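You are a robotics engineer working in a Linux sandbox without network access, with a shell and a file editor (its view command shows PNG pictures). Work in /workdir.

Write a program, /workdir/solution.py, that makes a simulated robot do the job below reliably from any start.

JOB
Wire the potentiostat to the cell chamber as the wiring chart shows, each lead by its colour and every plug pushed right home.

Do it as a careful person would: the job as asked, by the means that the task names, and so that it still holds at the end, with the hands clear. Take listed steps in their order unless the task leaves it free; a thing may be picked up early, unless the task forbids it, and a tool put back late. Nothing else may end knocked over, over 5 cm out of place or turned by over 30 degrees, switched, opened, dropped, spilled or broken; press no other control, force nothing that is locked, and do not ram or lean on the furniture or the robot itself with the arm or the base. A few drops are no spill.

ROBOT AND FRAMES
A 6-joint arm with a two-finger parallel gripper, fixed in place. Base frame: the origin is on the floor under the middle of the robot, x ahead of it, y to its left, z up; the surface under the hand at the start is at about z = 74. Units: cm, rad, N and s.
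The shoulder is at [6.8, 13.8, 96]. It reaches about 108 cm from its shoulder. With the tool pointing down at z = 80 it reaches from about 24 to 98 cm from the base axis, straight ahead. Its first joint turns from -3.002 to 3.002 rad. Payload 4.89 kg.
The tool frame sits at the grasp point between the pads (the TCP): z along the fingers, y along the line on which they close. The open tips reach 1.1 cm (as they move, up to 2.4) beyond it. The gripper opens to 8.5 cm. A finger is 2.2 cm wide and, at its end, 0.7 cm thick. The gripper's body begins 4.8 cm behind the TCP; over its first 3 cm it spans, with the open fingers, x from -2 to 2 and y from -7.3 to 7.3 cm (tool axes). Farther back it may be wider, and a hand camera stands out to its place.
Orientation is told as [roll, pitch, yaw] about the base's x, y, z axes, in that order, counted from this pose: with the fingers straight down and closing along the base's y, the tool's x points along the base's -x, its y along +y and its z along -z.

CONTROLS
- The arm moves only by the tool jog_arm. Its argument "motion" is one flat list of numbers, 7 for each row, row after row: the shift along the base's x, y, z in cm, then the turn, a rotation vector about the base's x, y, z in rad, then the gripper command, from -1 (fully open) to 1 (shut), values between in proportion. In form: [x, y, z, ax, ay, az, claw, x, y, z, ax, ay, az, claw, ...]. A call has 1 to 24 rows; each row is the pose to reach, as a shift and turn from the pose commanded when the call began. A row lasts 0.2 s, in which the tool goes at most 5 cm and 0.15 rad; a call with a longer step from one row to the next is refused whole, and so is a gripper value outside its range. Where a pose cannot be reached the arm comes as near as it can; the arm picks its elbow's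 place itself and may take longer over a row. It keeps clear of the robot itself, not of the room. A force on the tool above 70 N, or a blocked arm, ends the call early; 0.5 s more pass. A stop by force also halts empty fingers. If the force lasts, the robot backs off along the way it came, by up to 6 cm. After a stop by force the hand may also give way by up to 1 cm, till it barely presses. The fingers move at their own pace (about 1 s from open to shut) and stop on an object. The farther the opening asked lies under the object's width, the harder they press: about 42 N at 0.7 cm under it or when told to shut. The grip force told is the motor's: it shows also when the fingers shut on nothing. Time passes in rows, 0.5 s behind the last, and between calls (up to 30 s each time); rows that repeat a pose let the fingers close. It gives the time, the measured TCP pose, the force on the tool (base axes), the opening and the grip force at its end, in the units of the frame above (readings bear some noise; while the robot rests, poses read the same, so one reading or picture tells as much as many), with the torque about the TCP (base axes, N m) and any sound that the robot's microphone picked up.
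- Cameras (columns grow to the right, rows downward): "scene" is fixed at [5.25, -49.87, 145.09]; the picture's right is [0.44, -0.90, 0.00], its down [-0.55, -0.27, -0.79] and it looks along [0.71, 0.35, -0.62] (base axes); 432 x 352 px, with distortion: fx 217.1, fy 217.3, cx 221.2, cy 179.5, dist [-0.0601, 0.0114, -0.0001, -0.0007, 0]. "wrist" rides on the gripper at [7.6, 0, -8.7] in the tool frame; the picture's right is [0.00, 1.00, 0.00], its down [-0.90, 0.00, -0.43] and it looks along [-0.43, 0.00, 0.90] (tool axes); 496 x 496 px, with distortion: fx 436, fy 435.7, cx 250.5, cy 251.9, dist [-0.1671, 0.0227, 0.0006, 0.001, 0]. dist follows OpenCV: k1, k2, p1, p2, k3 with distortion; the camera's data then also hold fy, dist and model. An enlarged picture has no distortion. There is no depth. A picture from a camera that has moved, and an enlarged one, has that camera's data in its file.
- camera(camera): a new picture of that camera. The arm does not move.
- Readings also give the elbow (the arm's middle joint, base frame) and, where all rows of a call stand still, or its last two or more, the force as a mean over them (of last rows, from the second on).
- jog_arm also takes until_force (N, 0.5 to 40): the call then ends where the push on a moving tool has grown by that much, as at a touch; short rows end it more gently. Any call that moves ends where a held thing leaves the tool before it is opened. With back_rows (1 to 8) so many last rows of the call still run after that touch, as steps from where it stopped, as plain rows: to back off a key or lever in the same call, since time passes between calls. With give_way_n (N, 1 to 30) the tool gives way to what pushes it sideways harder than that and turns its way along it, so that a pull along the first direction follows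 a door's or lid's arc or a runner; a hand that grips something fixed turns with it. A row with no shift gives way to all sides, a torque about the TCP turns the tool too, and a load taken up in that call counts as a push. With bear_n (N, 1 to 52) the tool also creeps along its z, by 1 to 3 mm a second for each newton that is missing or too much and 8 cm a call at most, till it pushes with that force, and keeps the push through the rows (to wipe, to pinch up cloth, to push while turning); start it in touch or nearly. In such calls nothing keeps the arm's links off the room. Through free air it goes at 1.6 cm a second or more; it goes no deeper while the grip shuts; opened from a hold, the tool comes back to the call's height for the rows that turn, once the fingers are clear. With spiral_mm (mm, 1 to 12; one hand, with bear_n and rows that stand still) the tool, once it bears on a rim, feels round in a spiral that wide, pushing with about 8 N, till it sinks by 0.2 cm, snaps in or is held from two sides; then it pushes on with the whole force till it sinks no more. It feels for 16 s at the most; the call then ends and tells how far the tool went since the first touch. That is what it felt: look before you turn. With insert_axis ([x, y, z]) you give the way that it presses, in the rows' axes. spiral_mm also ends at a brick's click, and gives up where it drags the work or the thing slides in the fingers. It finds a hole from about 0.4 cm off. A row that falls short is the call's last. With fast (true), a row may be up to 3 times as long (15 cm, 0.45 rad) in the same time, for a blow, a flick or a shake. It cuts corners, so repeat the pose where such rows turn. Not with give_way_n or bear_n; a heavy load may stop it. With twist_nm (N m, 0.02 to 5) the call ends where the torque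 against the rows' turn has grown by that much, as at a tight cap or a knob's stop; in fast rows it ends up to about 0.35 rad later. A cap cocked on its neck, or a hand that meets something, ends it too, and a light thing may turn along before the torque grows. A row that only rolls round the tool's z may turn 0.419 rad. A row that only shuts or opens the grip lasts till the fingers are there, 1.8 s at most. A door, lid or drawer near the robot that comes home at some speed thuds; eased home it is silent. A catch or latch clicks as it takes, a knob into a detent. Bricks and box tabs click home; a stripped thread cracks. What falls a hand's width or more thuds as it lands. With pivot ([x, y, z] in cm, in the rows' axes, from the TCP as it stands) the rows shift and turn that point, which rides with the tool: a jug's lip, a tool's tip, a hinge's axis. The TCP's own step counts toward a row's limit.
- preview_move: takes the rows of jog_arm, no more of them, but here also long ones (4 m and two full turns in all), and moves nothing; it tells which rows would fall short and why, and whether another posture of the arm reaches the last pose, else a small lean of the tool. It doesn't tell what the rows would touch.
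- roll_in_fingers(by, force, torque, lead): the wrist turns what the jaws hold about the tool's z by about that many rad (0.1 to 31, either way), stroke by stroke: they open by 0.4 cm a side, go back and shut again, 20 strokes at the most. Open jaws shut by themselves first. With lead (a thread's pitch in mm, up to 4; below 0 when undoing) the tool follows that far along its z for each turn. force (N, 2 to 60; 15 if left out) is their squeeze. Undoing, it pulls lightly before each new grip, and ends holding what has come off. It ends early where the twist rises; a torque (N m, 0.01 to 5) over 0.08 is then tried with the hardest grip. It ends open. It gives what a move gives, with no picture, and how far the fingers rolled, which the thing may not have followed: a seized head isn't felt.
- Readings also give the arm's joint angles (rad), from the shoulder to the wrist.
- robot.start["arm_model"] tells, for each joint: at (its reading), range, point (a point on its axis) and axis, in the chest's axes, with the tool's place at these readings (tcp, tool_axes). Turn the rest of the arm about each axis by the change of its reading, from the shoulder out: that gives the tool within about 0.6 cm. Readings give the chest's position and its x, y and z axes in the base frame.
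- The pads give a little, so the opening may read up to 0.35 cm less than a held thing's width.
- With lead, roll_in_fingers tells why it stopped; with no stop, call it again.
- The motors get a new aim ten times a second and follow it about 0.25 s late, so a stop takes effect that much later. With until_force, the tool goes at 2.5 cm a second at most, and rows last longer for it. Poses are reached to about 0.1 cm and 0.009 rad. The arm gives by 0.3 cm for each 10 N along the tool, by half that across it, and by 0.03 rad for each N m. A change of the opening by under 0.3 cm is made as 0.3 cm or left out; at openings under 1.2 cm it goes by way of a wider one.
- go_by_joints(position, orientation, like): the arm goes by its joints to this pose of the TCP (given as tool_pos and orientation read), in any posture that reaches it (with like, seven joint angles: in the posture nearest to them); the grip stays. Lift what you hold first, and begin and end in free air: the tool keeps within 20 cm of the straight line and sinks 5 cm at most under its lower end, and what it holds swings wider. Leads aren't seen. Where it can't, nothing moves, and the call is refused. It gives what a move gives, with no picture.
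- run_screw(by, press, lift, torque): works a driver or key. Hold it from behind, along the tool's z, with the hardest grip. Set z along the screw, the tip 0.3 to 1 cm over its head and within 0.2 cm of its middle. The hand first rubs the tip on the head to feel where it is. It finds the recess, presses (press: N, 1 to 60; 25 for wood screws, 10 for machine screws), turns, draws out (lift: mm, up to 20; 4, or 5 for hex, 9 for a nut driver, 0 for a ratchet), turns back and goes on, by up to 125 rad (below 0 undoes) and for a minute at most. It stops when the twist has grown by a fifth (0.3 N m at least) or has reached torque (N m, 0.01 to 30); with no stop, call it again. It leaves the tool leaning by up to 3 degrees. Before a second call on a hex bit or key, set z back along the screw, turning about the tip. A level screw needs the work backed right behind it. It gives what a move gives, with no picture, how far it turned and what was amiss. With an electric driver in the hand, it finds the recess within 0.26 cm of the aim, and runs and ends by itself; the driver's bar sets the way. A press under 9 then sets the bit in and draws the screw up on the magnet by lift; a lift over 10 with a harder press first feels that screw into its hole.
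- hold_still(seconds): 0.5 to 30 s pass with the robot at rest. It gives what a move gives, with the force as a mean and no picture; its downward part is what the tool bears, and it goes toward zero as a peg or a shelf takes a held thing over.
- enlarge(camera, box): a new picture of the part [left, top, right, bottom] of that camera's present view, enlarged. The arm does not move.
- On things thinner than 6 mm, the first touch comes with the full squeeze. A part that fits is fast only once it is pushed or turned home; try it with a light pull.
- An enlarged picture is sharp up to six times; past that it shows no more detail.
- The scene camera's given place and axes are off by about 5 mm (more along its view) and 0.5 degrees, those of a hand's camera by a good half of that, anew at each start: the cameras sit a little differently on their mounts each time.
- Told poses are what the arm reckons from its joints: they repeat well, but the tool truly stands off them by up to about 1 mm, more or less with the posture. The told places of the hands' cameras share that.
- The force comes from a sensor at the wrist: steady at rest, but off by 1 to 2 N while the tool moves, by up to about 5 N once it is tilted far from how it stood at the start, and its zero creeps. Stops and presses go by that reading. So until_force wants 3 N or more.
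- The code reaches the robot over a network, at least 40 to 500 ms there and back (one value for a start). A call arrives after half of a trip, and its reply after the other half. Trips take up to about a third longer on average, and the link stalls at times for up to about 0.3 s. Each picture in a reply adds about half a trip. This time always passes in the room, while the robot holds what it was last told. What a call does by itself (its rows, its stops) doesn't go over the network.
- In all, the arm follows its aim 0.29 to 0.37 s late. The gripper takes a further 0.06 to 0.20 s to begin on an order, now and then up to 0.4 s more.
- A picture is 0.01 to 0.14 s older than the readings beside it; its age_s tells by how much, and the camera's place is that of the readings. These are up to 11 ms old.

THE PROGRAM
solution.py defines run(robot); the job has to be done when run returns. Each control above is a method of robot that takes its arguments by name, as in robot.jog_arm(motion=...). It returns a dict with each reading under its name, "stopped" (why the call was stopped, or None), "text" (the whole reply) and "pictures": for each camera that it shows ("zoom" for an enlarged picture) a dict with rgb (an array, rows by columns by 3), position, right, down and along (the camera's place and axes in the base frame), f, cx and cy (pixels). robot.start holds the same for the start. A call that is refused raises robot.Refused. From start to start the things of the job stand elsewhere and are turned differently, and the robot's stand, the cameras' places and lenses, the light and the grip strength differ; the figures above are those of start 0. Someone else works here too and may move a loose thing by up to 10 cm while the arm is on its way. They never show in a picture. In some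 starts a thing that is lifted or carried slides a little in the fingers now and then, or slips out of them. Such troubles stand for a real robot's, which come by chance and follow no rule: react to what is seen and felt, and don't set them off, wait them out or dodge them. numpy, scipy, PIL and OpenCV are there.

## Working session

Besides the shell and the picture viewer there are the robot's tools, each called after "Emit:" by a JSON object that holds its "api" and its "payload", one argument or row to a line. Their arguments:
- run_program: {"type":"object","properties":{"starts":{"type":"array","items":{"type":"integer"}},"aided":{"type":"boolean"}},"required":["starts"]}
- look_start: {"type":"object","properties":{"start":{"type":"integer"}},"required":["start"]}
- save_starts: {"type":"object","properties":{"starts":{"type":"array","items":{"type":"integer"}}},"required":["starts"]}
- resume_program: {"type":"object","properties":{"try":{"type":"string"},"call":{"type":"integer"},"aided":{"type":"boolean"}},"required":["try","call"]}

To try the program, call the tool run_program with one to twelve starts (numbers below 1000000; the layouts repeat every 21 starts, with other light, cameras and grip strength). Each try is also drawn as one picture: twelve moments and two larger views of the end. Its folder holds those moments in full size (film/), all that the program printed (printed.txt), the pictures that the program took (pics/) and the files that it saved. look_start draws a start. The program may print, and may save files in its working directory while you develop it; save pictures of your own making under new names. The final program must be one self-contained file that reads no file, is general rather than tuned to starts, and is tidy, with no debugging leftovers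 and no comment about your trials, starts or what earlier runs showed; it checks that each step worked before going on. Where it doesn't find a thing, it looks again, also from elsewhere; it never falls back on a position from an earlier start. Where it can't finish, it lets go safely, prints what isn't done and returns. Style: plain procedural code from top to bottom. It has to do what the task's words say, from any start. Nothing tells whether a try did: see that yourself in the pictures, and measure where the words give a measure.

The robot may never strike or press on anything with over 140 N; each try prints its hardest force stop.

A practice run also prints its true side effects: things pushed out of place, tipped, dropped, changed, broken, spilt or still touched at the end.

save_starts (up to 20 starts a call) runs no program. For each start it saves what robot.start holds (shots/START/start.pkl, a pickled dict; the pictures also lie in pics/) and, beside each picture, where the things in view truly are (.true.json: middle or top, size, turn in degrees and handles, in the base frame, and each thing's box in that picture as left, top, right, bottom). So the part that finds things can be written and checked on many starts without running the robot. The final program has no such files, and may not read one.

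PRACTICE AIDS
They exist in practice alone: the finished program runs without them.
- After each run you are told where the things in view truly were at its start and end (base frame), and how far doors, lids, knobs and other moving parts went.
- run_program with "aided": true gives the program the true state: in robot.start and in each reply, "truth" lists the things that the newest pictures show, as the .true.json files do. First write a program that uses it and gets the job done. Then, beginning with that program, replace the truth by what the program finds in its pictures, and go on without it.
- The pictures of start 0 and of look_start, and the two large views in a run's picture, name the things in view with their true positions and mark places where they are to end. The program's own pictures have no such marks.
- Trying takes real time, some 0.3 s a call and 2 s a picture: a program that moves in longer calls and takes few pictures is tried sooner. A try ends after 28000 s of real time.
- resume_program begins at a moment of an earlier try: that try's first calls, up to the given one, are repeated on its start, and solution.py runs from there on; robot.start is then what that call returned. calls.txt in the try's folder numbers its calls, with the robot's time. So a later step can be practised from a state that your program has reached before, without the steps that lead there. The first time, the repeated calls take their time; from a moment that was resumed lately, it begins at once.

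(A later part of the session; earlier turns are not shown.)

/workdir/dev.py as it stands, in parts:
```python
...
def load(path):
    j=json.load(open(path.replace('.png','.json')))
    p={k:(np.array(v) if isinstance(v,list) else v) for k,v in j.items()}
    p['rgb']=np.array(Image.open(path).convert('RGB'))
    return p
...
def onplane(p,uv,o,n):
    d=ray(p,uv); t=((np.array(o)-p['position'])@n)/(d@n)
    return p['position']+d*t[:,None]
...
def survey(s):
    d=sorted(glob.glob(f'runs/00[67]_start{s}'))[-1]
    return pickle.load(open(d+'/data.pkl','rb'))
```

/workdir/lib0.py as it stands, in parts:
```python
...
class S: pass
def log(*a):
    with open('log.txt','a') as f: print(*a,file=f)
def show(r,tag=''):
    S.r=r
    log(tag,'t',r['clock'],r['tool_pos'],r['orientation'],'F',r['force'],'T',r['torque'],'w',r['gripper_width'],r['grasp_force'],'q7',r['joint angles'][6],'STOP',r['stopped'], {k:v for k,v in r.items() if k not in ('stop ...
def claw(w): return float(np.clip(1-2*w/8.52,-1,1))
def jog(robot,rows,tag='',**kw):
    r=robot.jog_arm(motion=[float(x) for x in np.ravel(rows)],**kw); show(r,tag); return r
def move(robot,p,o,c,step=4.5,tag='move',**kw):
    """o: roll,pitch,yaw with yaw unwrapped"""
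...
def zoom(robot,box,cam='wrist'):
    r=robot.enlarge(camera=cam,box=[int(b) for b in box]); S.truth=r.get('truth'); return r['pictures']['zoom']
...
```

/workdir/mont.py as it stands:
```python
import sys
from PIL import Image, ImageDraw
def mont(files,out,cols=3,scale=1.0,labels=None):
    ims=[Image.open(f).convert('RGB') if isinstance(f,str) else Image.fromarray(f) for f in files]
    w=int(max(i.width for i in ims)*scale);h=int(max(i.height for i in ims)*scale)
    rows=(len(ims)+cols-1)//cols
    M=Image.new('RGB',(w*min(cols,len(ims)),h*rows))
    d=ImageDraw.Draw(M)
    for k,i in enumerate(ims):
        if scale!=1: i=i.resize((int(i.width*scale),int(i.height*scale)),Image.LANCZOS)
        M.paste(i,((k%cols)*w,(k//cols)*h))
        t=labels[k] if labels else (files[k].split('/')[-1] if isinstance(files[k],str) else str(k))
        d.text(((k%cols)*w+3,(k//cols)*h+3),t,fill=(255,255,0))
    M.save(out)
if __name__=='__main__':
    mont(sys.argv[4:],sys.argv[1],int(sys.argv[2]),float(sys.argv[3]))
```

View /workdir/tmp/a.png

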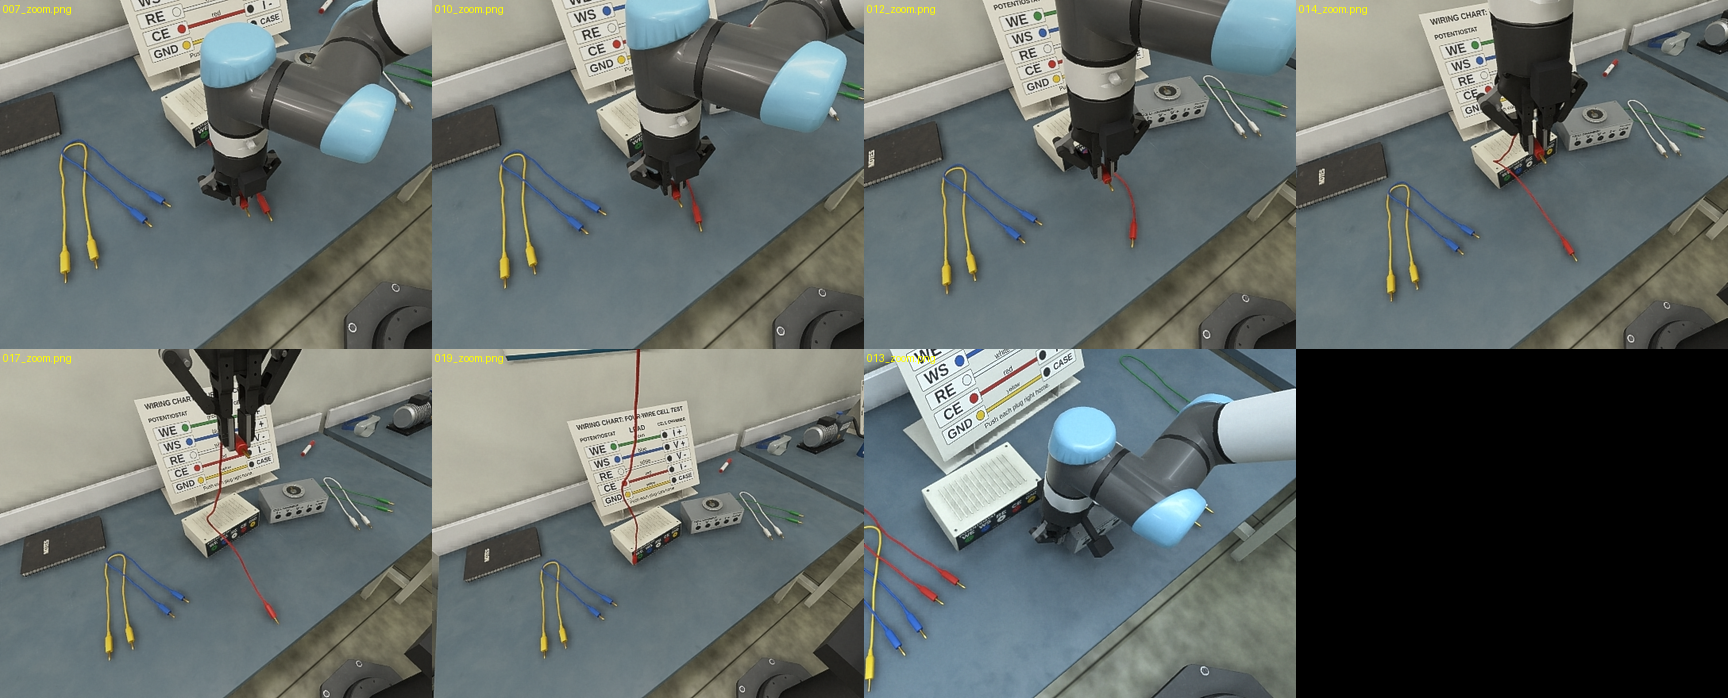

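```bash
cd /workdir; cat > v1.py <<'EOF'
import numpy as np, cv2
from scipy import ndimage, optimize
BENCH=74.0; SOCKET_Z=BENCH+3.0; PITCH=3.6
UP=np.array([0,0,1.])
DISCS={'potentiostat':np.array([[0.25,1.1,0.2],[0.0,0.7,1.25],[1.85,1.7,1.55],[1.6,0.0,-0.25],[1.8,1.5,-0.25]]),
       'chamber':np.full((5,3),-1.3)}
def make_view(p):
    v=dict(p); v['axes']=np.array([p['right'],p['down'],p['along']],float); v['at']=np.array(p['position'],float)
    v['log']=np.log(cv2.GaussianBlur(p['rgb'].astype(np.float32),(0,0),0.7)+8)
    return v
def project(view,points):
    q=(np.asarray(points)-view['at'])@view['axes'].T
    depth=np.maximum(q[...,2],1e-3); x=q[...,0]/depth; y=q[...,1]/depth
    behind=q[...,2]<1
    if 'dist' in view:
        k1,k2,p1,p2,k3=view['dist']; r=np.minimum(x*x+y*y,4); behind|=r>1.2
        g=1+r*(k1+r*(k2+r*k3))
        x,y=x*g+2*p1*x*y+p2*(r+2*x*x),y*g+p1*(r+2*y*y)+2*p2*x*y
    uv=np.stack([view['f']*x+view['cx'],view.get('fy',view['f'])*y+view['cy']],-1)
    return np.where(behind[...,None],-1e3,uv)
def sample(view,points,layer='log'):
    uv=project(view,points).astype(np.float32); shape=uv.shape[:-1]; img=view[layer]
    flat=uv.reshape(-1,2); n=len(flat); flat=np.resize(flat,(-(-n//1024),1024,2))
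    out=cv2.remap(img,flat,None,cv2.INTER_LINEAR,borderMode=cv2.BORDER_REPLICATE).reshape((-1,)+img.shape[2:])[:n].reshape(shape+img.shape[2:])
    seen=(uv.min(-1)>=0)&(uv[...,0]<=img.shape[1]-1)&(uv[...,1]<=img.shape[0]-1)
    return out,seen
def grid(lo,hi,step,z):
    X,Y=np.meshgrid(np.arange(lo[0],hi[0],step),np.arange(lo[1],hi[1],step),indexing='ij')
    return np.stack([X,Y,np.full_like(X,z)],-1)
def box_points(pose,local):
    """local: depth into box, left, height; pose (...,3) -> (...,*local.shape)"""
    pose=np.asarray(pose,float); local=np.asarray(local,float)
    x,y,a=(pose[...,i].reshape(pose.shape[:-1]+(1,)*(local.ndim-1)) for i in range(3))
    c,s=np.cos(a),np.sin(a)
    return np.stack(np.broadcast_arrays(x+c*local[...,0]-s*local[...,1],y+s*local[...,0]+c*local[...,1],BENCH+local[...,2]),-1)
SOCK=np.array([[0,(2-k)*PITCH,3.0] for k in range(5)])
def socket_match(view,name,poses):
    offs=np.array([[0,.62,0],[0,-.62,0],[0,0,.6],[0,0,-.6],[0,1.6,0],[0,-1.6,0],[0,1.2,-1.2],[0,-1.2,-1.2]])
    val,seen=sample(view,box_points(poses,SOCK[:,None]+offs))
    want=DISCS[name]; unit=want/np.linalg.norm(want,axis=1,keepdims=True)
    inner=val[...,:4,:]; outer=val[...,4:,:]
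    diff=inner.mean(-2)-outer.mean(-2)
    along=(diff*unit).sum(-1)
    off=np.linalg.norm(diff-along[...,None]*unit,axis=-1)
    spread=np.linalg.norm(inner.std(-2),axis=-1)+np.linalg.norm(outer.std(-2),axis=-1)
    size=np.linalg.norm(want,axis=1)
    return np.clip((along-off-spread)/(0.35*size+0.65*np.abs(along)),0,1)*seen.all(-1)
def find_panel(views,name,lo,hi):
    G=grid(lo,hi,0.2,SOCKET_Z); spots=[]
    for v in views:
        m,seen=sample(v,G)
        blob=np.linalg.norm(cv2.GaussianBlur(m,(0,0),3)-cv2.GaussianBlur(m,(0,0),7),axis=-1)*seen
        peak=(blob==ndimage.maximum_filter(blob,7))&(blob>0.1)
        spots.append(G[peak][np.argsort(-blob[peak])[:250]])
    best=[]
    yaws=np.radians(np.arange(-60,61,3))
    for v,sp in zip(views,spots):
        if not len(sp): continue
        poses=np.array([np.c_[sp[:,0]+np.sin(a)*k,sp[:,1]-np.cos(a)*k,np.full(len(sp),a)] for a in yaws for k in SOCK[:,1]]).reshape(-1,3)
        sc=socket_match(v,name,poses).sum(-1)
        best+=list(poses[np.argsort(-sc)[:25]])
    d=np.array(np.meshgrid([-.4,-.2,0,.2,.4],[-.4,-.2,0,.2,.4],[-.025,0,.025])).reshape(3,-1).T
    poses=(np.array(best)[:,None]+d).reshape(-1,3)
    sc=np.max([socket_match(v,name,poses) for v in views],0)
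    i=np.argmax(sc.sum(-1))
    return poses[i],sc[i]
EOF
python3 - <<'EOF'
from dev import survey
import json,time,glob
from v1 import *
for s in range(20):
    D=survey(s); views=[make_view(e['pic']) for e in D[:3]]
    T={t['name']:t for e in D for t in e['truth']}
    T.update({t['name']:t for t in json.load(open(f'shots/{s}/pics/000_scene.true.json'))['things']})
    out=f'{s:2d}'
    t0=time.time()
    for name,tn in (('potentiostat','potentiostat'),('chamber','cell chamber')):
        p,sc=find_panel(views,name,(35,-35),(90,65))
        e=''
        if tn in T:
            t=T[tn]; a=np.radians(t['yaw']+90); c=np.array(t['centre'][:2])-t['size'][1]/2*np.array([np.cos(a),np.sin(a)])
            e=f'err {(p[:2]-c).round(1)} {np.degrees(p[2]-a):.0f}'
        out+=f' | {p[0]:.1f} {p[1]:.1f} {np.degrees(p[2]):.0f} {sc.round(1)} {e}'
    print(out,f'{time.time()-t0:.1f}s')
EOF
```

```text
 0 | 67.2 16.4 5 [0.7 0.7 0.8 0.7 0.7] err [-0.2 -0. ] -0 | 63.2 -6.8 -7 [0.7 0.7 0.7 0.8 0.8]  2.6s
 1 | 64.2 25.2 14 [0.6 0.7 0.8 0.7 0.7]  | 66.0 3.0 -9 [0.8 0.8 0.8 0.8 0.8] err [-0.5 -0.5] 0 2.5s
 2 | 63.4 26.0 6 [0.7 0.7 0.8 0.7 0.6]  | 60.1 3.6 -18 [0.9 0.9 0.9 0.9 0.9] err [0.1 0.2] -1 2.4s
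 3 | 72.8 20.8 0 [0.7 0.7 0.8 0.7 0.7]  | 69.8 -2.6 0 [0.9 0.9 0.6 0.9 0.9]  2.9s
 4 | 49.6 39.8 -25 [0.  0.  0.7 0.  0. ] err [1.  9.5] -31 | 48.1 7.6 -17 [0.8 0.8 0.8 0.8 0.8] err [0.2 0. ] 0 2.7s
 5 | 65.4 20.2 3 [0.6 0.7 0.8 0.7 0.6]  | 61.7 -1.3 -15 [0.7 0.7 0.7 0.7 0.7] err [ 0.3 -0.2] 1 3.0s
 6 | 59.3 21.8 14 [0.7 0.7 0.8 0.7 0.6]  | 58.4 -1.2 -4 [0.8 0.7 0.7 0.7 0.7] err [0.3 0.3] -0 2.6s
 7 | 71.0 19.4 2 [0.7 0.7 0.8 0.7 0.6]  | 68.6 -2.2 -1 [0.7 0.9 0.8 0.8 0.8]  2.6s
 8 | 61.8 16.4 0 [0.6 0.6 0.7 0.6 0.7]  | 59.2 -6.8 -5 [0.7 0.7 0.7 0.7 0.7] err [-0.1 -0.3] -1 2.5s
 9 | 65.6 20.0 9 [0.7 0.7 0.9 0.7 0.7]  | 66.2 -2.2 -1 [0.8 0.8 0.7 0.9 0.8]  2.5s
10 | 61.1 19.3 10 [0.6 0.6 0.8 0.7 0.6] err [0.3 0.3] -1 | 61.2 -3.0 -15 [0.8 0.9 0.8 0.9 0.9] err [0.2 0.2] -1 2.6s
11 | 56.6 25.0 6 [0.6 0.6 0.8 0.6 0.6]  | 59.4 3.2 -13 [0.7 0.8 0.7 0.7 0.7] err [-0.   0.1] -0 2.2s
12 | 55.4 26.2 -4 [0.6 0.7 0.7 0.6 0.6] err [-0.3  0.3] -0 | 52.1 4.8 -27 [0.7 0.7 0.8 0.8 0.7] err [-0.3  0.5] -1 2.6s
13 | 61.8 25.4 -3 [0.6 0.7 0.8 0.7 0.6]  | 61.9 3.3 -8 [0.8 0.8 0.8 0.9 0.8] err [0.3 0.4] 0 2.5s
14 | 61.0 17.0 6 [0.6 0.7 0.8 0.7 0.6]  | 60.4 -6.2 -2 [0.9 0.9 0.8 0.7 0.7] err [ 0.  -0.2] -1 2.4s
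15 | 61.4 20.0 5 [0.7 0.7 0.8 0.6 0.6]  | 53.4 -1.8 -26 [0.9 0.8 0.8 0.8 0.8] err [0.2 0.2] -1 2.4s
16 | 63.0 29.6 9 [0.7 0.7 0.8 0.7 0.6]  | 56.1 8.0 -23 [0.8 0.8 0.8 0.8 0.7] err [ 0.3 -0.2] 0 2.5s
17 | 62.0 30.0 17 [0.7 0.7 0.9 0.7 0.6]  | 61.6 8.4 1 [0.8 0.8 0.7 0.8 0.9] err [ 0.1 -0.2] -1 2.4s
18 | 68.4 30.2 1 [0.7 0.7 0.8 0.  0. ]  | 54.6 18.0 -6 [0.7 0.7 0.7 0.7 0.7] err [-0.1 -0.2] 0 3.0s
19 | 55.8 25.6 12 [0.7 0.6 0.8 0.6 0.6] err [0.1 0. ] 0 | 54.4 3.6 -2 [0.7 0.7 0.7 0.7 0.7] err [-0.  -0.2] 0 2.8s
```

```bash
cd /workdir; cat > solution.py <<'EOF'
import sys; sys.path.insert(0,'/workdir')
from lib0 import *
def run(robot):
    show(robot.hold_still(seconds=0.5))
    a=np.radians(5); n=np.array([np.cos(a),np.sin(a),0]); l=np.array([-n[1],n[0],0])
    up=np.array([0,0,1.])
    home=np.array([63.6,12.41,78.96])
    def tr(): log([ (t['name'],t['centre'],t['yaw'],t['tilt']) for t in S.r['truth'] if t['name'] in('red plug','potentiostat')][1:])
    for dl,dz in ((0,0),(0.1,0),(0.15,0),(0.2,0),(-0.15,0),(0,0.1),(0,0.15),(0,0.2),(0,-0.15),(0.3,0.1)):
        move(robot,home+dl*l+dz*up,[0,0,a],1); 
        move(robot,home+dl*l+dz*up,[0,0,a],1); 
        jog(robot,[list(n*0.1*k)+[0,0,0,1] for k in range(1,17)],f'push {dl} {dz}',until_force=5); tr()
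        if dl==0.3: break
        move(robot,np.array(S.r['tool_pos'])-1.6*n,[0,0,a],1,step=0.5)
    zoom(robot,[210,380,294,464])
    jog(robot,[[0,0,0,0,0,0,1]]*3,'spiral',bear_n=18,spiral_mm=5,insert_axis=list(n)); tr()
    log(S.r['text'])
    zoom(robot,[210,380,294,464])
    jog(robot,[[0,0,0,0,0,0,claw(2.4)]])
    move(robot,np.array(S.r['tool_pos'])+[0,0,10],[0,0,a],claw(2.4))
    from dev import project
    for p,o in (([52,38,78.5],[0,-0.5,0.14]),([53,38,79],[0,0,-1.43]),([54,40,79],[0,0.35,1.71])):
        move(robot,np.array(p)+[0,0,6],o,-1)
        move(robot,np.array(p)+[0,0,0.5],o,-1)
        w=robot.camera(camera='wrist')['pictures']['wrist']
        uv=project(w,np.array([[53.2,39.7,74.6]]))[0]
        zoom(robot,np.clip([uv[0]-100,uv[1]-100,uv[0]+100,uv[1]+100],0,496))
        move(robot,np.array(p)+[0,0,6],o,-1)
EOF
```

```text
(no output)
```

Emit:
{"api": "resume_program", "payload": {
  "try": "runs/004_start0",
  "call": 19,
  "aided": true
}}

```text
start 0: the program ran to its end; ended at 120 s after 61 calls; force stops 0; side effects: none; picture: runs/009_start0/film.png
truly, at the start (base frame, cm): yellow lead middle [58.1, 58.0, 74.2]; yellow plug middle [43.6, 52.7, 74.6], turned -62.0 degrees; yellow plug middle [45.7, 48.9, 74.6], turned -62.0 degrees; blue lead middle [67.9, 44.0, 74.2]; blue plug middle [52.6, 44.1, 74.6], turned -82.0 degrees; blue plug middle [53.2, 39.7, 74.6], turned -82.0 degrees; red lead middle [66.1, 26.7, 74.2]; red plug middle [51.8, 24.0, 74.6], turned -85.0 degrees; red plug middle [52.2, 19.6, 74.6], turned -85.0 degrees; white lead middle [66.7, -26.7, 74.3]; white plug middle [55.2, -16.5, 74.6], turned -124.0 degrees; white plug middle [52.9, -20.2, 74.6], turned -122.0 degrees; green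 lead middle [69.9, -23.4, 74.4]; green plug middle [56.7, -31.4, 74.6], turned -50.0 degrees; green plug middle [59.7, -34.7, 74.6], turned -48.0 degrees; potentiostat middle [73.4, 16.9, 77.6], turned -85.0 degrees
truly, at the end (base frame, cm): yellow lead middle [58.1, 58.0, 74.2]; yellow plug middle [43.6, 52.7, 74.6], turned -62.0 degrees; yellow plug middle [45.7, 48.9, 74.6], turned -62.0 degrees; blue lead middle [67.9, 44.0, 74.2]; blue plug middle [52.6, 44.1, 74.6], turned -82.0 degrees; blue plug middle [53.2, 39.7, 74.6], turned -82.0 degrees; red lead middle [60.9, 18.9, 74.5]; red plug middle [42.3, 20.5, 74.6], turned -111.0 degrees; white lead middle [66.7, -26.7, 74.3]; white plug middle [55.2, -16.5, 74.6], turned -124.0 degrees; white plug middle [52.9, -20.2, 74.6], turned -122.0 degrees; green lead middle [69.9, -23.4, 74.4]; green plug middle [56.7, -31.4, 74.6], turned -50.0 degrees; green plug middle [59.7, -34.7, 74.6], turned -48.0 degrees; potentiostat middle [73.4, 16.9, 77.6], turned -85.0 degrees
```

```bash
cd /workdir; grep -A1 -E '^push|^spiral' runs/009_start0/log.txt | grep -v '^--' | sed 's/the force on the tool changed.*//; s/T \[[^]]*\]//' | cut -c1-330; grep -A3 '^clock' runs/009_start0/log.txt | head -3; tail -28 runs/009_start0/log.txt | head -5 | cut -c1-300; python3 mont.py tmp/a.png 3 1 $(ls runs/009_start0/pics/*zoom.png | tail -5)
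```

```text
push 0 0 t 29.7 [64.93, 12.52, 78.95] [-0.003, -0.007, 0.084] F [2.2, 0.1, -1.0]  w 1.23 41.7 q7 -0.098 STOP stopped in row 16: 
[('red plug', [65.9, 12.6, 77.0], 95.0, 90), ('potentiostat', [73.4, 16.9, 77.6], -85.0, 0)]
push 0.1 0 t 37.3 [64.86, 12.52, 78.96] [0.0, 0.002, 0.082] F [-1.3, -0.7, 0.0]  w 1.23 41.7 q7 -0.096 STOP stopped in row 16: 
[('red plug', [65.8, 12.6, 77.0], 95.0, 90), ('potentiostat', [73.4, 16.9, 77.6], -85.0, 0)]
push 0.15 0 t 43.6 [64.36, 12.56, 78.96] [-0.002, 0.005, 0.087] F [-0.9, -0.7, 0.2]  w 1.23 42.3 q7 -0.101 STOP stopped in row 11: 
[('red plug', [65.3, 12.7, 77.0], 95.0, 90), ('potentiostat', [73.4, 16.9, 77.6], -85.0, 0)]
push 0.2 0 t 50.0 [64.35, 12.57, 78.95] [-0.002, 0.004, 0.079] F [-0.5, -0.9, -0.3]  w 1.23 41.6 q7 -0.093 STOP stopped in row 11: 
[('red plug', [65.3, 12.7, 77.0], 95.0, 90), ('potentiostat', [73.4, 16.9, 77.6], -85.0, 0)]
push -0.15 0 t 56.5 [64.44, 12.43, 79.0] [-0.002, 0.004, 0.089] F [-0.7, 1.3, 0.2]  w 1.23 42.2 q7 -0.105 STOP stopped in row 12: 
[('red plug', [65.4, 12.5, 77.0], 95.0, 90), ('potentiostat', [73.4, 16.9, 77.6], -85.0, 0)]
push 0 0.1 t 63.1 [64.6, 12.47, 78.98] [0.002, -0.002, 0.089] F [2.4, 0.5, -5.5]  w 1.23 41.7 q7 -0.105 STOP stopped in row 12: 
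[('red plug', [65.5, 12.6, 77.0], 95.0, 90), ('potentiostat', [73.4, 16.9, 77.6], -85.0, 0)]
push 0 0.15 t 69.9 [64.51, 12.48, 79.03] [0.001, 0.005, 0.089] F [0.3, -1.0, -1.2]  w 1.23 41.9 q7 -0.105 STOP stopped in row 13: 
[('red plug', [65.4, 12.6, 77.0], 95.0, 89), ('potentiostat', [73.4, 16.9, 77.6], -85.0, 0)]
push 0 0.2 t 77.4 [64.86, 12.5, 79.0] [0.0, 0.014, 0.089] F [-1.0, -0.3, -0.5]  w 1.23 42.0 q7 -0.103 STOP stopped in row 16: 
[('red plug', [65.8, 12.6, 77.0], 95.0, 89), ('potentiostat', [73.4, 16.9, 77.6], -85.0, 0)]
push 0 -0.15 t 83.7 [64.31, 12.43, 78.87] [-0.009, 0.0, 0.089] F [0.0, -0.4, 0.0]  w 1.23 42.0 q7 -0.101 STOP stopped in row 10: 
[('red plug', [65.3, 12.5, 76.9], 95.0, 90), ('potentiostat', [73.4, 16.9, 77.6], -85.0, 0)]
push 0.3 0.1 t 90.0 [64.21, 12.77, 79.06] [0.004, -0.003, 0.089] F [-0.1, -0.9, 0.6]  w 1.23 42.3 q7 -0.099 STOP stopped in row 10: 
[('red plug', [65.2, 12.9, 77.1], 95.0, 90), ('potentiostat', [73.4, 16.9, 77.6], -85.0, 0)]
spiral t 96.8 [65.63, 12.62, 79.06] [-0.015, 0.035, 0.079] F [-2.3, -0.8, -0.2]  w 1.23 41.4 q7 -0.084 STOP stopped in row 3: it sank and bears again, or is held from two sides; the commanded pose is now the measured one {'mean force': [-8.5, -1.52, 0.97], 'the tool went since the first touch': [1.42, -0.14, 0.0], 'stopped in ro
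[('red plug', [66.5, 12.7, 77.1], 95.0, 88), ('potentiostat', [73.4, 16.9, 77.6], -85.0, 0)]
clock: 96.8
tool_pos: [65.63, 12.62, 79.06]
orientation: [-0.015, 0.035, 0.079]
[('red plug', [66.5, 12.7, 77.1], 95.0, 88), ('potentiostat', [73.4, 16.9, 77.6], -85.0, 0)]
clock: 96.8
tool_pos: [65.63, 12.62, 79.06]
orientation: [-0.015, 0.035, 0.079]
force: [-2.3, -0.8, -0.2]
```

View /workdir/tmp/a.png

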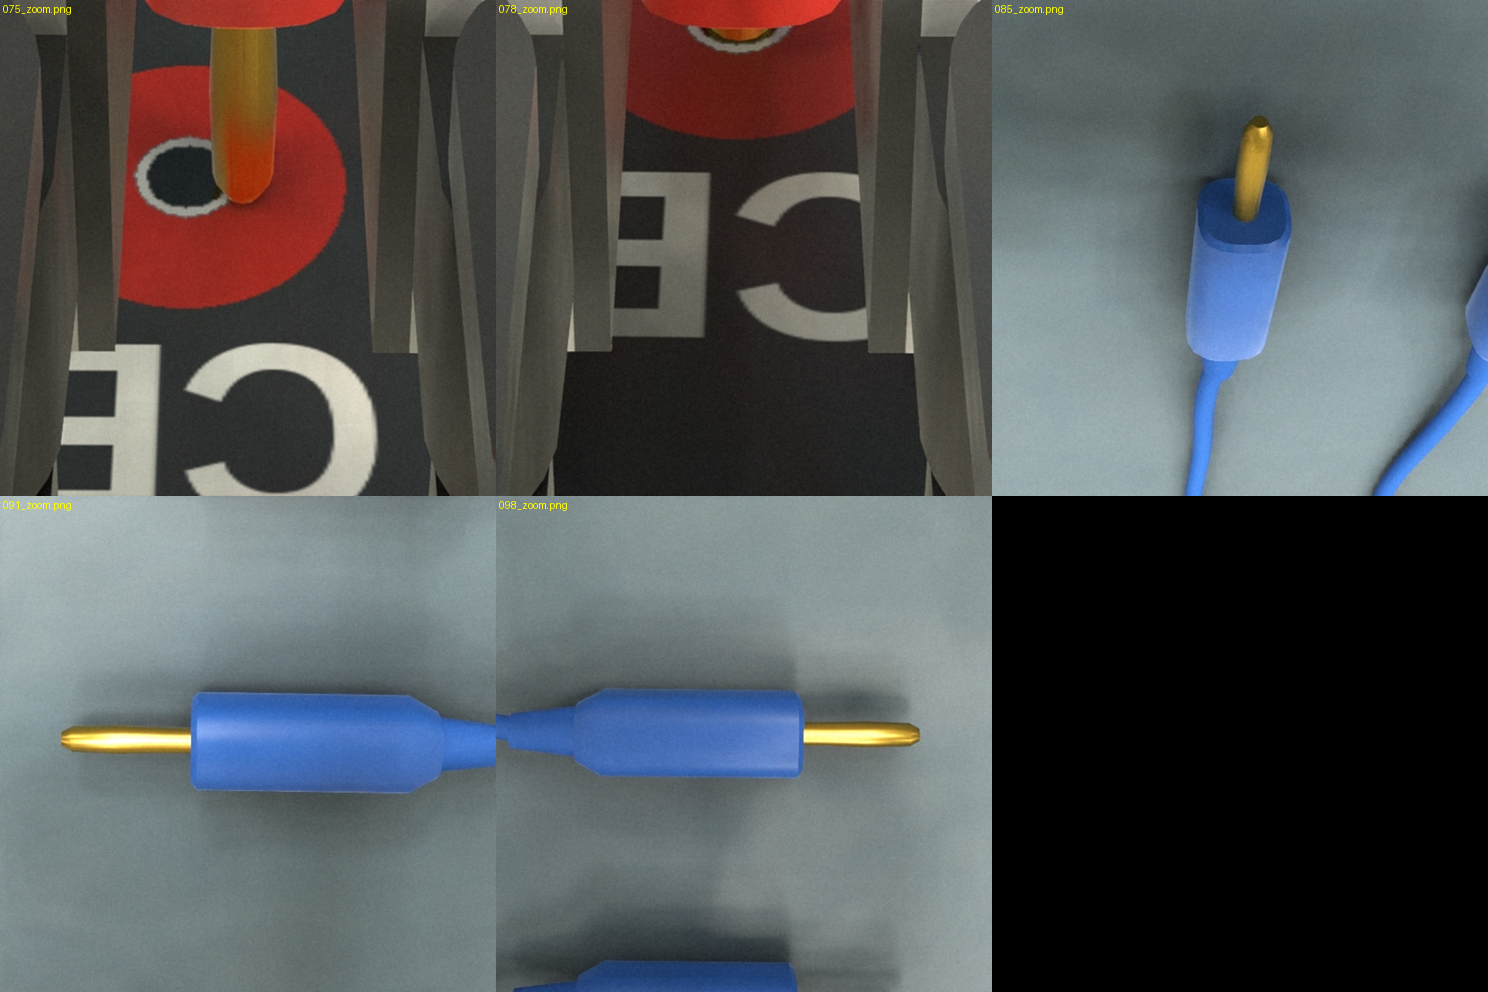

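```bash
cd /workdir; python3 - <<'EOF'
from dev import survey
import json
from v1 import *
res={}
for s in range(20):
    D=survey(s); 
    row=[]
    for e in D[:3]:
        v=make_view(e['pic'])
        m,seen=sample(v,grid((44,-45),(75,75),1.0,74))
        bench=np.median(m[seen],0); row.append(np.round([bench[0]-bench[1],bench[2]-bench[1],bench.mean()],2))
        for t in e['truth']:
            if 'plug' in t['name']:
                h=np.radians(t['yaw']-90); u=np.array([np.cos(h),np.sin(h),0]); c=np.array(t['centre'])
                val,sn=sample(v,np.array([c-0.9*u,c+1.8*u]))
                uv=project(v,c)
                if sn.all() and (uv[1]<310 or 110<uv[0]<380):
                    r=val-bench
                    res.setdefault(t['name'],[]).append([r[0,0]-r[0,1],r[0,2]-r[0,1],r[0].mean()])
                    res.setdefault('pin',[]).append([r[1,0]-r[1,1],r[1,2]-r[1,1],r[1].mean()])
    print(s,*row)
for k,v in res.items(): print(k,np.percentile(v,[3,25,50,75,97],axis=0).round(2).T.tolist())
from dev import load,onplane
p=load(sorted(__import__('glob').glob('runs/009_start0/pics/*zoom.png'))[-1])
P=onplane(p,[[424,238],[412,227],[412,249],[395,226],[395,249],[310,229],[310,246],[307,238],[302,194],[302,281],[110,193],[110,279],[79,212],[79,258],[14,218],[14,250]],[0,0,74.6],np.array([0,0,1.]))
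u=(P[0]-(P[12]+P[13])/2); u/=np.linalg.norm(u); print(np.c_[(P-P[0])@u+1.8,(P-P[0])@np.cross([0,0,1],u)].round(2).tolist())
EOF
```

```text
0 [-0.1   0.    4.93] [-0.1   0.01  4.98] [-0.11  0.01  4.95]
1 [-0.09  0.03  4.97] [-0.09  0.03  4.99] [-0.09  0.04  4.9 ]
2 [-0.11 -0.02  4.92] [-0.1  -0.01  4.92] [-0.11 -0.01  4.91]
3 [-0.12  0.09  4.73] [-0.11  0.08  4.67] [-0.12  0.08  4.85]
4 [-0.06  0.01  4.71] [-0.05  0.01  4.72] [-0.07  0.01  4.61]
5 [-0.13  0.05  4.9 ] [-0.12  0.06  4.84] [-0.13  0.07  4.91]
6 [-0.14  0.03  4.77] [-0.12  0.04  4.86] [-0.13  0.04  4.88]
7 [-0.11  0.02  4.91] [-0.1   0.03  4.79] [-0.11  0.04  4.76]
8 [-0.14  0.05  4.63] [-0.13  0.05  4.65] [-0.14  0.05  4.6 ]
9 [-0.13  0.1   4.55] [-0.12  0.1   4.56] [-0.12  0.11  4.55]
10 [-0.12 -0.    5.09] [-0.12  0.01  4.88] [-0.12  0.01  5.  ]
11 [-0.19  0.05  5.06] [-0.14  0.06  4.76] [-0.18  0.06  4.92]
12 [-0.12  0.07  4.88] [-0.12  0.08  4.97] [-0.13  0.07  4.85]
13 [-0.07 -0.    4.85] [-0.06  0.    4.87] [-0.07  0.01  4.74]
14 [-0.13  0.05  4.71] [-0.13  0.05  4.65] [-0.14  0.05  4.67]
15 [-0.1   0.03  4.96] [-0.1   0.04  4.92] [-0.1   0.04  5.03]
16 [-0.11  0.03  4.91] [-0.08  0.04  4.67] [-0.1   0.05  4.94]
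17 [-0.08  0.04  4.66] [-0.08  0.03  4.71] [-0.09  0.03  4.72]
18 [-0.21  0.1   4.85] [-0.2   0.11  4.81] [-0.2   0.11  4.87]
19 [-0.14  0.08  4.8 ] [-0.12  0.08  4.86] [-0.14  0.08  4.76]
white plug [[0.08, 0.1, 0.12, 0.13, 0.17], [-0.11, -0.09, -0.08, -0.06, -0.0], [0.28, 0.57, 0.63, 0.7, 0.77]]
pin [[0.01, 0.09, 0.16, 0.2, 0.25], [-0.54, -0.42, -0.31, -0.13, -0.0], [-0.38, -0.2, -0.11, 0.01, 0.27]]
green plug [[-0.6, -0.56, -0.54, -0.51, -0.3], [-0.69, -0.68, -0.65, -0.62, -0.35], [-0.39, -0.26, -0.23, -0.17, -0.12]]
blue plug [[-0.4, -0.38, -0.36, -0.34, -0.25], [0.39, 0.47, 0.48, 0.49, 0.51], [-0.54, -0.14, -0.07, -0.05, 0.02]]
red plug [[0.73, 1.13, 1.21, 1.25, 1.28], [-0.22, -0.2, -0.18, -0.16, -0.06], [-0.54, -0.37, -0.28, -0.21, -0.12]]
yellow plug [[0.17, 0.22, 0.25, 0.27, 0.29], [-1.36, -1.27, -1.16, -1.04, -0.84], [0.02, 0.17, 0.19, 0.23, 0.3]]
[[1.8, 0.0], [1.61, 0.17], [1.62, -0.17], [1.35, 0.18], [1.36, -0.18], [0.04, 0.13], [0.05, -0.14], [0.0, -0.02], [-0.09, 0.67], [-0.06, -0.69], [-3.03, 0.66], [-3.03, -0.69], [-3.51, 0.36], [-3.51, -0.36], [-4.51, 0.26], [-4.52, -0.24]]
```

```bash
cd /workdir && ls && cat dev.py && cat lib0.py && cat v1.py && cat mont.py
```

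```text
__pycache__
dev.py
lib0.py
mont.py
pics
runs
shots
solution.py
start0
tmp
v1.py
import json, numpy as np, cv2, glob, pickle
from PIL import Image
def load(path):
    j=json.load(open(path.replace('.png','.json')))
    p={k:(np.array(v) if isinstance(v,list) else v) for k,v in j.items()}
    p['rgb']=np.array(Image.open(path).convert('RGB'))
    return p
def axes(p): return np.array([p['right'],p['down'],p['along']])
def ray(p,uv):
    uv=np.array(uv,float).reshape(-1,2)
    K=np.array([[p['f'],0,p['cx']],[0,p.get('fy',p['f']),p['cy']],[0,0,1]])
    n=cv2.undistortPoints(uv.reshape(-1,1,2),K,np.array(p.get('dist',np.zeros(5)),float)).reshape(-1,2)
    return np.c_[n,np.ones(len(n))]@axes(p)
def onplane(p,uv,o,n):
    d=ray(p,uv); t=((np.array(o)-p['position'])@n)/(d@n)
    return p['position']+d*t[:,None]
def project(p,P):
    q=(np.asarray(P,float)-p['position'])@axes(p).T
    z=np.maximum(q[...,2],1e-3); x=q[...,0]/z; y=q[...,1]/z
    bad=(q[...,2]<1)
    if 'dist' in p:
        k1,k2,p1,p2,k3=p['dist']; r=x*x+y*y; bad|=r>1.2
        g=1+r*(k1+r*(k2+r*k3))
        x,y=x*g+2*p1*x*y+p2*(r+2*x*x),y*g+p1*(r+2*y*y)+2*p2*x*y
    uv=np.stack([p['f']*x+p['cx'],p.get('fy',p['f'])*y+p['cy']],-1); uv[bad]=-1e3
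    return uv
def ortho(p,xs,ys,z):
    X,Y=np.meshgrid(xs,ys,indexing='ij'); uv=project(p,np.stack([X,Y,np.full_like(X,z)],-1)).astype(np.float32)
    return cv2.remap(p['rgb'],uv[...,0],uv[...,1],cv2.INTER_LINEAR),uv
def survey(s):
    d=sorted(glob.glob(f'runs/00[67]_start{s}'))[-1]
    return pickle.load(open(d+'/data.pkl','rb'))
import numpy as np, time, pickle, os
from scipy.spatial.transform import Rotation as Rot
R0=np.diag([-1.,1,-1])
def rot(o): return Rot.from_euler('xyz',o).as_matrix()@R0
class S: pass
def log(*a):
    with open('log.txt','a') as f: print(*a,file=f)
def show(r,tag=''):
    S.r=r
    log(tag,'t',r['clock'],r['tool_pos'],r['orientation'],'F',r['force'],'T',r['torque'],'w',r['gripper_width'],r['grasp_force'],'q7',r['joint angles'][6],'STOP',r['stopped'], {k:v for k,v in r.items() if k not in ('stopped', 'text', 'clock', 'tool_pos', 'orientation', 'force', 'torque', 'gripper_width', 'grasp_force', 'joint angles', 'elbow', "joints allow a turn about the tool's z of", 'chest position', 'chest axes', 'truth', 'pictures','arm_model')})
def claw(w): return float(np.clip(1-2*w/8.52,-1,1))
def jog(robot,rows,tag='',**kw):
    r=robot.jog_arm(motion=[float(x) for x in np.ravel(rows)],**kw); show(r,tag); return r
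def move(robot,p,o,c,step=4.5,tag='move',**kw):
    """o: roll,pitch,yaw with yaw unwrapped"""
    p=np.array(p,float); o=np.array(o,float)
    while True:
        r=S.r
        p0=np.array(r['tool_pos']); o0=np.array(r['orientation']); q=r['joint angles']
        o0[2]+=2*np.pi*np.round((q[0]-q[6]-o0[2])/(2*np.pi))
        d=p-p0
        n=int(max(1,np.ceil(np.linalg.norm(d)/step),np.ceil(np.linalg.norm(o-o0)/0.14)))
        m=min(n,20)
        rows=[list(d*i/n)+list(Rot.from_matrix(rot(o0+(o-o0)*i/n)@rot(o0).T).as_rotvec())+[c] for i in range(1,m+1)]
        r=jog(robot,rows,tag,**kw)
        if m==n or r['stopped']: return r
def zoom(robot,box,cam='wrist'):
    r=robot.enlarge(camera=cam,box=[int(b) for b in box]); S.truth=r.get('truth'); return r['pictures']['zoom']
def scene_zoom(robot,c,half=32):
    import sys; from dev import project
    p=robot.start['pictures']['scene'] if 'scene' in robot.start['pictures'] else S.scene
    uv=project(p,np.array([c],float))[0]; d=np.linalg.norm(np.array(c)-p['position']); h=min(170,half*p['f']/d)
    u=np.clip(uv[0],h*1.2,431-h*1.2); v=np.clip(uv[1],h,351-h)
    return zoom(robot,[max(0,u-h*1.2),v-h,min(432,u+h*1.2),v+h],'scene')
def grasp(robot,c,head):
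    u=np.array([np.cos(head),np.sin(head),0]); g=np.array(c)-1.0*u
    q1=np.arctan2(g[1],g[0])-np.arcsin(13.4/np.hypot(g[0],g[1]))
    yaw=q1+np.clip((head-q1+np.pi)%(2*np.pi)-np.pi,-3.04,3.04)
    move(robot,[g[0],g[1],86],[0,0,yaw],claw(2.6))
    move(robot,[g[0],g[1],76.6],[0,0,yaw],claw(2.6))
    jog(robot,[[0,0,0,0,0,0,1]],'close')
    return g,yaw
def plugs(truth,col): return [(np.array(t['centre']),np.radians(t['yaw']-90)) for t in truth if t['name']==col+' plug']
import numpy as np, cv2
from scipy import ndimage, optimize
BENCH=74.0; SOCKET_Z=BENCH+3.0; PITCH=3.6
UP=np.array([0,0,1.])
DISCS={'potentiostat':np.array([[0.25,1.1,0.2],[0.0,0.7,1.25],[1.85,1.7,1.55],[1.6,0.0,-0.25],[1.8,1.5,-0.25]]),
       'chamber':np.full((5,3),-1.3)}
def make_view(p):
    v=dict(p); v['axes']=np.array([p['right'],p['down'],p['along']],float); v['at']=np.array(p['position'],float)
    v['log']=np.log(cv2.GaussianBlur(p['rgb'].astype(np.float32),(0,0),0.7)+8)
    return v
def project(view,points):
    q=(np.asarray(points)-view['at'])@view['axes'].T
    depth=np.maximum(q[...,2],1e-3); x=q[...,0]/depth; y=q[...,1]/depth
    behind=q[...,2]<1
    if 'dist' in view:
        k1,k2,p1,p2,k3=view['dist']; r=np.minimum(x*x+y*y,4); behind|=r>1.2
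        g=1+r*(k1+r*(k2+r*k3))
        x,y=x*g+2*p1*x*y+p2*(r+2*x*x),y*g+p1*(r+2*y*y)+2*p2*x*y
    uv=np.stack([view['f']*x+view['cx'],view.get('fy',view['f'])*y+view['cy']],-1)
    return np.where(behind[...,None],-1e3,uv)
def sample(view,points,layer='log'):
    uv=project(view,points).astype(np.float32); shape=uv.shape[:-1]; img=view[layer]
    flat=uv.reshape(-1,2); n=len(flat); flat=np.resize(flat,(-(-n//1024),1024,2))
    out=cv2.remap(img,flat,None,cv2.INTER_LINEAR,borderMode=cv2.BORDER_REPLICATE).reshape((-1,)+img.shape[2:])[:n].reshape(shape+img.shape[2:])
    seen=(uv.min(-1)>=0)&(uv[...,0]<=img.shape[1]-1)&(uv[...,1]<=img.shape[0]-1)
    return out,seen
def grid(lo,hi,step,z):
    X,Y=np.meshgrid(np.arange(lo[0],hi[0],step),np.arange(lo[1],hi[1],step),indexing='ij')
    return np.stack([X,Y,np.full_like(X,z)],-1)
def box_points(pose,local):
    """local: depth into box, left, height; pose (...,3) -> (...,*local.shape)"""
    pose=np.asarray(pose,float); local=np.asarray(local,float)
    x,y,a=(pose[...,i].reshape(pose.shape[:-1]+(1,)*(local.ndim-1)) for i in range(3))
    c,s=np.cos(a),np.sin(a)
    return np.stack(np.broadcast_arrays(x+c*local[...,0]-s*local[...,1],y+s*local[...,0]+c*local[...,1],BENCH+local[...,2]),-1)
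SOCK=np.array([[0,(2-k)*PITCH,3.0] for k in range(5)])
def socket_match(view,name,poses):
    offs=np.array([[0,.62,0],[0,-.62,0],[0,0,.6],[0,0,-.6],[0,1.6,0],[0,-1.6,0],[0,1.2,-1.2],[0,-1.2,-1.2]])
    val,seen=sample(view,box_points(poses,SOCK[:,None]+offs))
    want=DISCS[name]; unit=want/np.linalg.norm(want,axis=1,keepdims=True)
    inner=val[...,:4,:]; outer=val[...,4:,:]
    diff=inner.mean(-2)-outer.mean(-2)
    along=(diff*unit).sum(-1)
    off=np.linalg.norm(diff-along[...,None]*unit,axis=-1)
    spread=np.linalg.norm(inner.std(-2),axis=-1)+np.linalg.norm(outer.std(-2),axis=-1)
    size=np.linalg.norm(want,axis=1)
    return np.clip((along-off-spread)/(0.35*size+0.65*np.abs(along)),0,1)*seen.all(-1)
def find_panel(views,name,lo,hi):
    G=grid(lo,hi,0.2,SOCKET_Z); spots=[]
    for v in views:
        m,seen=sample(v,G)
        blob=np.linalg.norm(cv2.GaussianBlur(m,(0,0),3)-cv2.GaussianBlur(m,(0,0),7),axis=-1)*seen
        peak=(blob==ndimage.maximum_filter(blob,7))&(blob>0.1)
        spots.append(G[peak][np.argsort(-blob[peak])[:250]])
    best=[]
    yaws=np.radians(np.arange(-60,61,3))
    for v,sp in zip(views,spots):
        if not len(sp): continue
        poses=np.array([np.c_[sp[:,0]+np.sin(a)*k,sp[:,1]-np.cos(a)*k,np.full(len(sp),a)] for a in yaws for k in SOCK[:,1]]).reshape(-1,3)
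        sc=socket_match(v,name,poses).sum(-1)
        best+=list(poses[np.argsort(-sc)[:25]])
    d=np.array(np.meshgrid([-.4,-.2,0,.2,.4],[-.4,-.2,0,.2,.4],[-.025,0,.025])).reshape(3,-1).T
    poses=(np.array(best)[:,None]+d).reshape(-1,3)
    sc=np.max([socket_match(v,name,poses) for v in views],0)
    i=np.argmax(sc.sum(-1))
    return poses[i],sc[i]
import sys
from PIL import Image, ImageDraw
def mont(files,out,cols=3,scale=1.0,labels=None):
    ims=[Image.open(f).convert('RGB') if isinstance(f,str) else Image.fromarray(f) for f in files]
    w=int(max(i.width for i in ims)*scale);h=int(max(i.height for i in ims)*scale)
    rows=(len(ims)+cols-1)//cols
    M=Image.new('RGB',(w*min(cols,len(ims)),h*rows))
    d=ImageDraw.Draw(M)
    for k,i in enumerate(ims):
        if scale!=1: i=i.resize((int(i.width*scale),int(i.height*scale)),Image.LANCZOS)
        M.paste(i,((k%cols)*w,(k//cols)*h))
        t=labels[k] if labels else (files[k].split('/')[-1] if isinstance(files[k],str) else str(k))
        d.text(((k%cols)*w+3,(k//cols)*h+3),t,fill=(255,255,0))
    M.save(out)
if __name__=='__main__':
    mont(sys.argv[4:],sys.argv[1],int(sys.argv[2]),float(sys.argv[3]))
```

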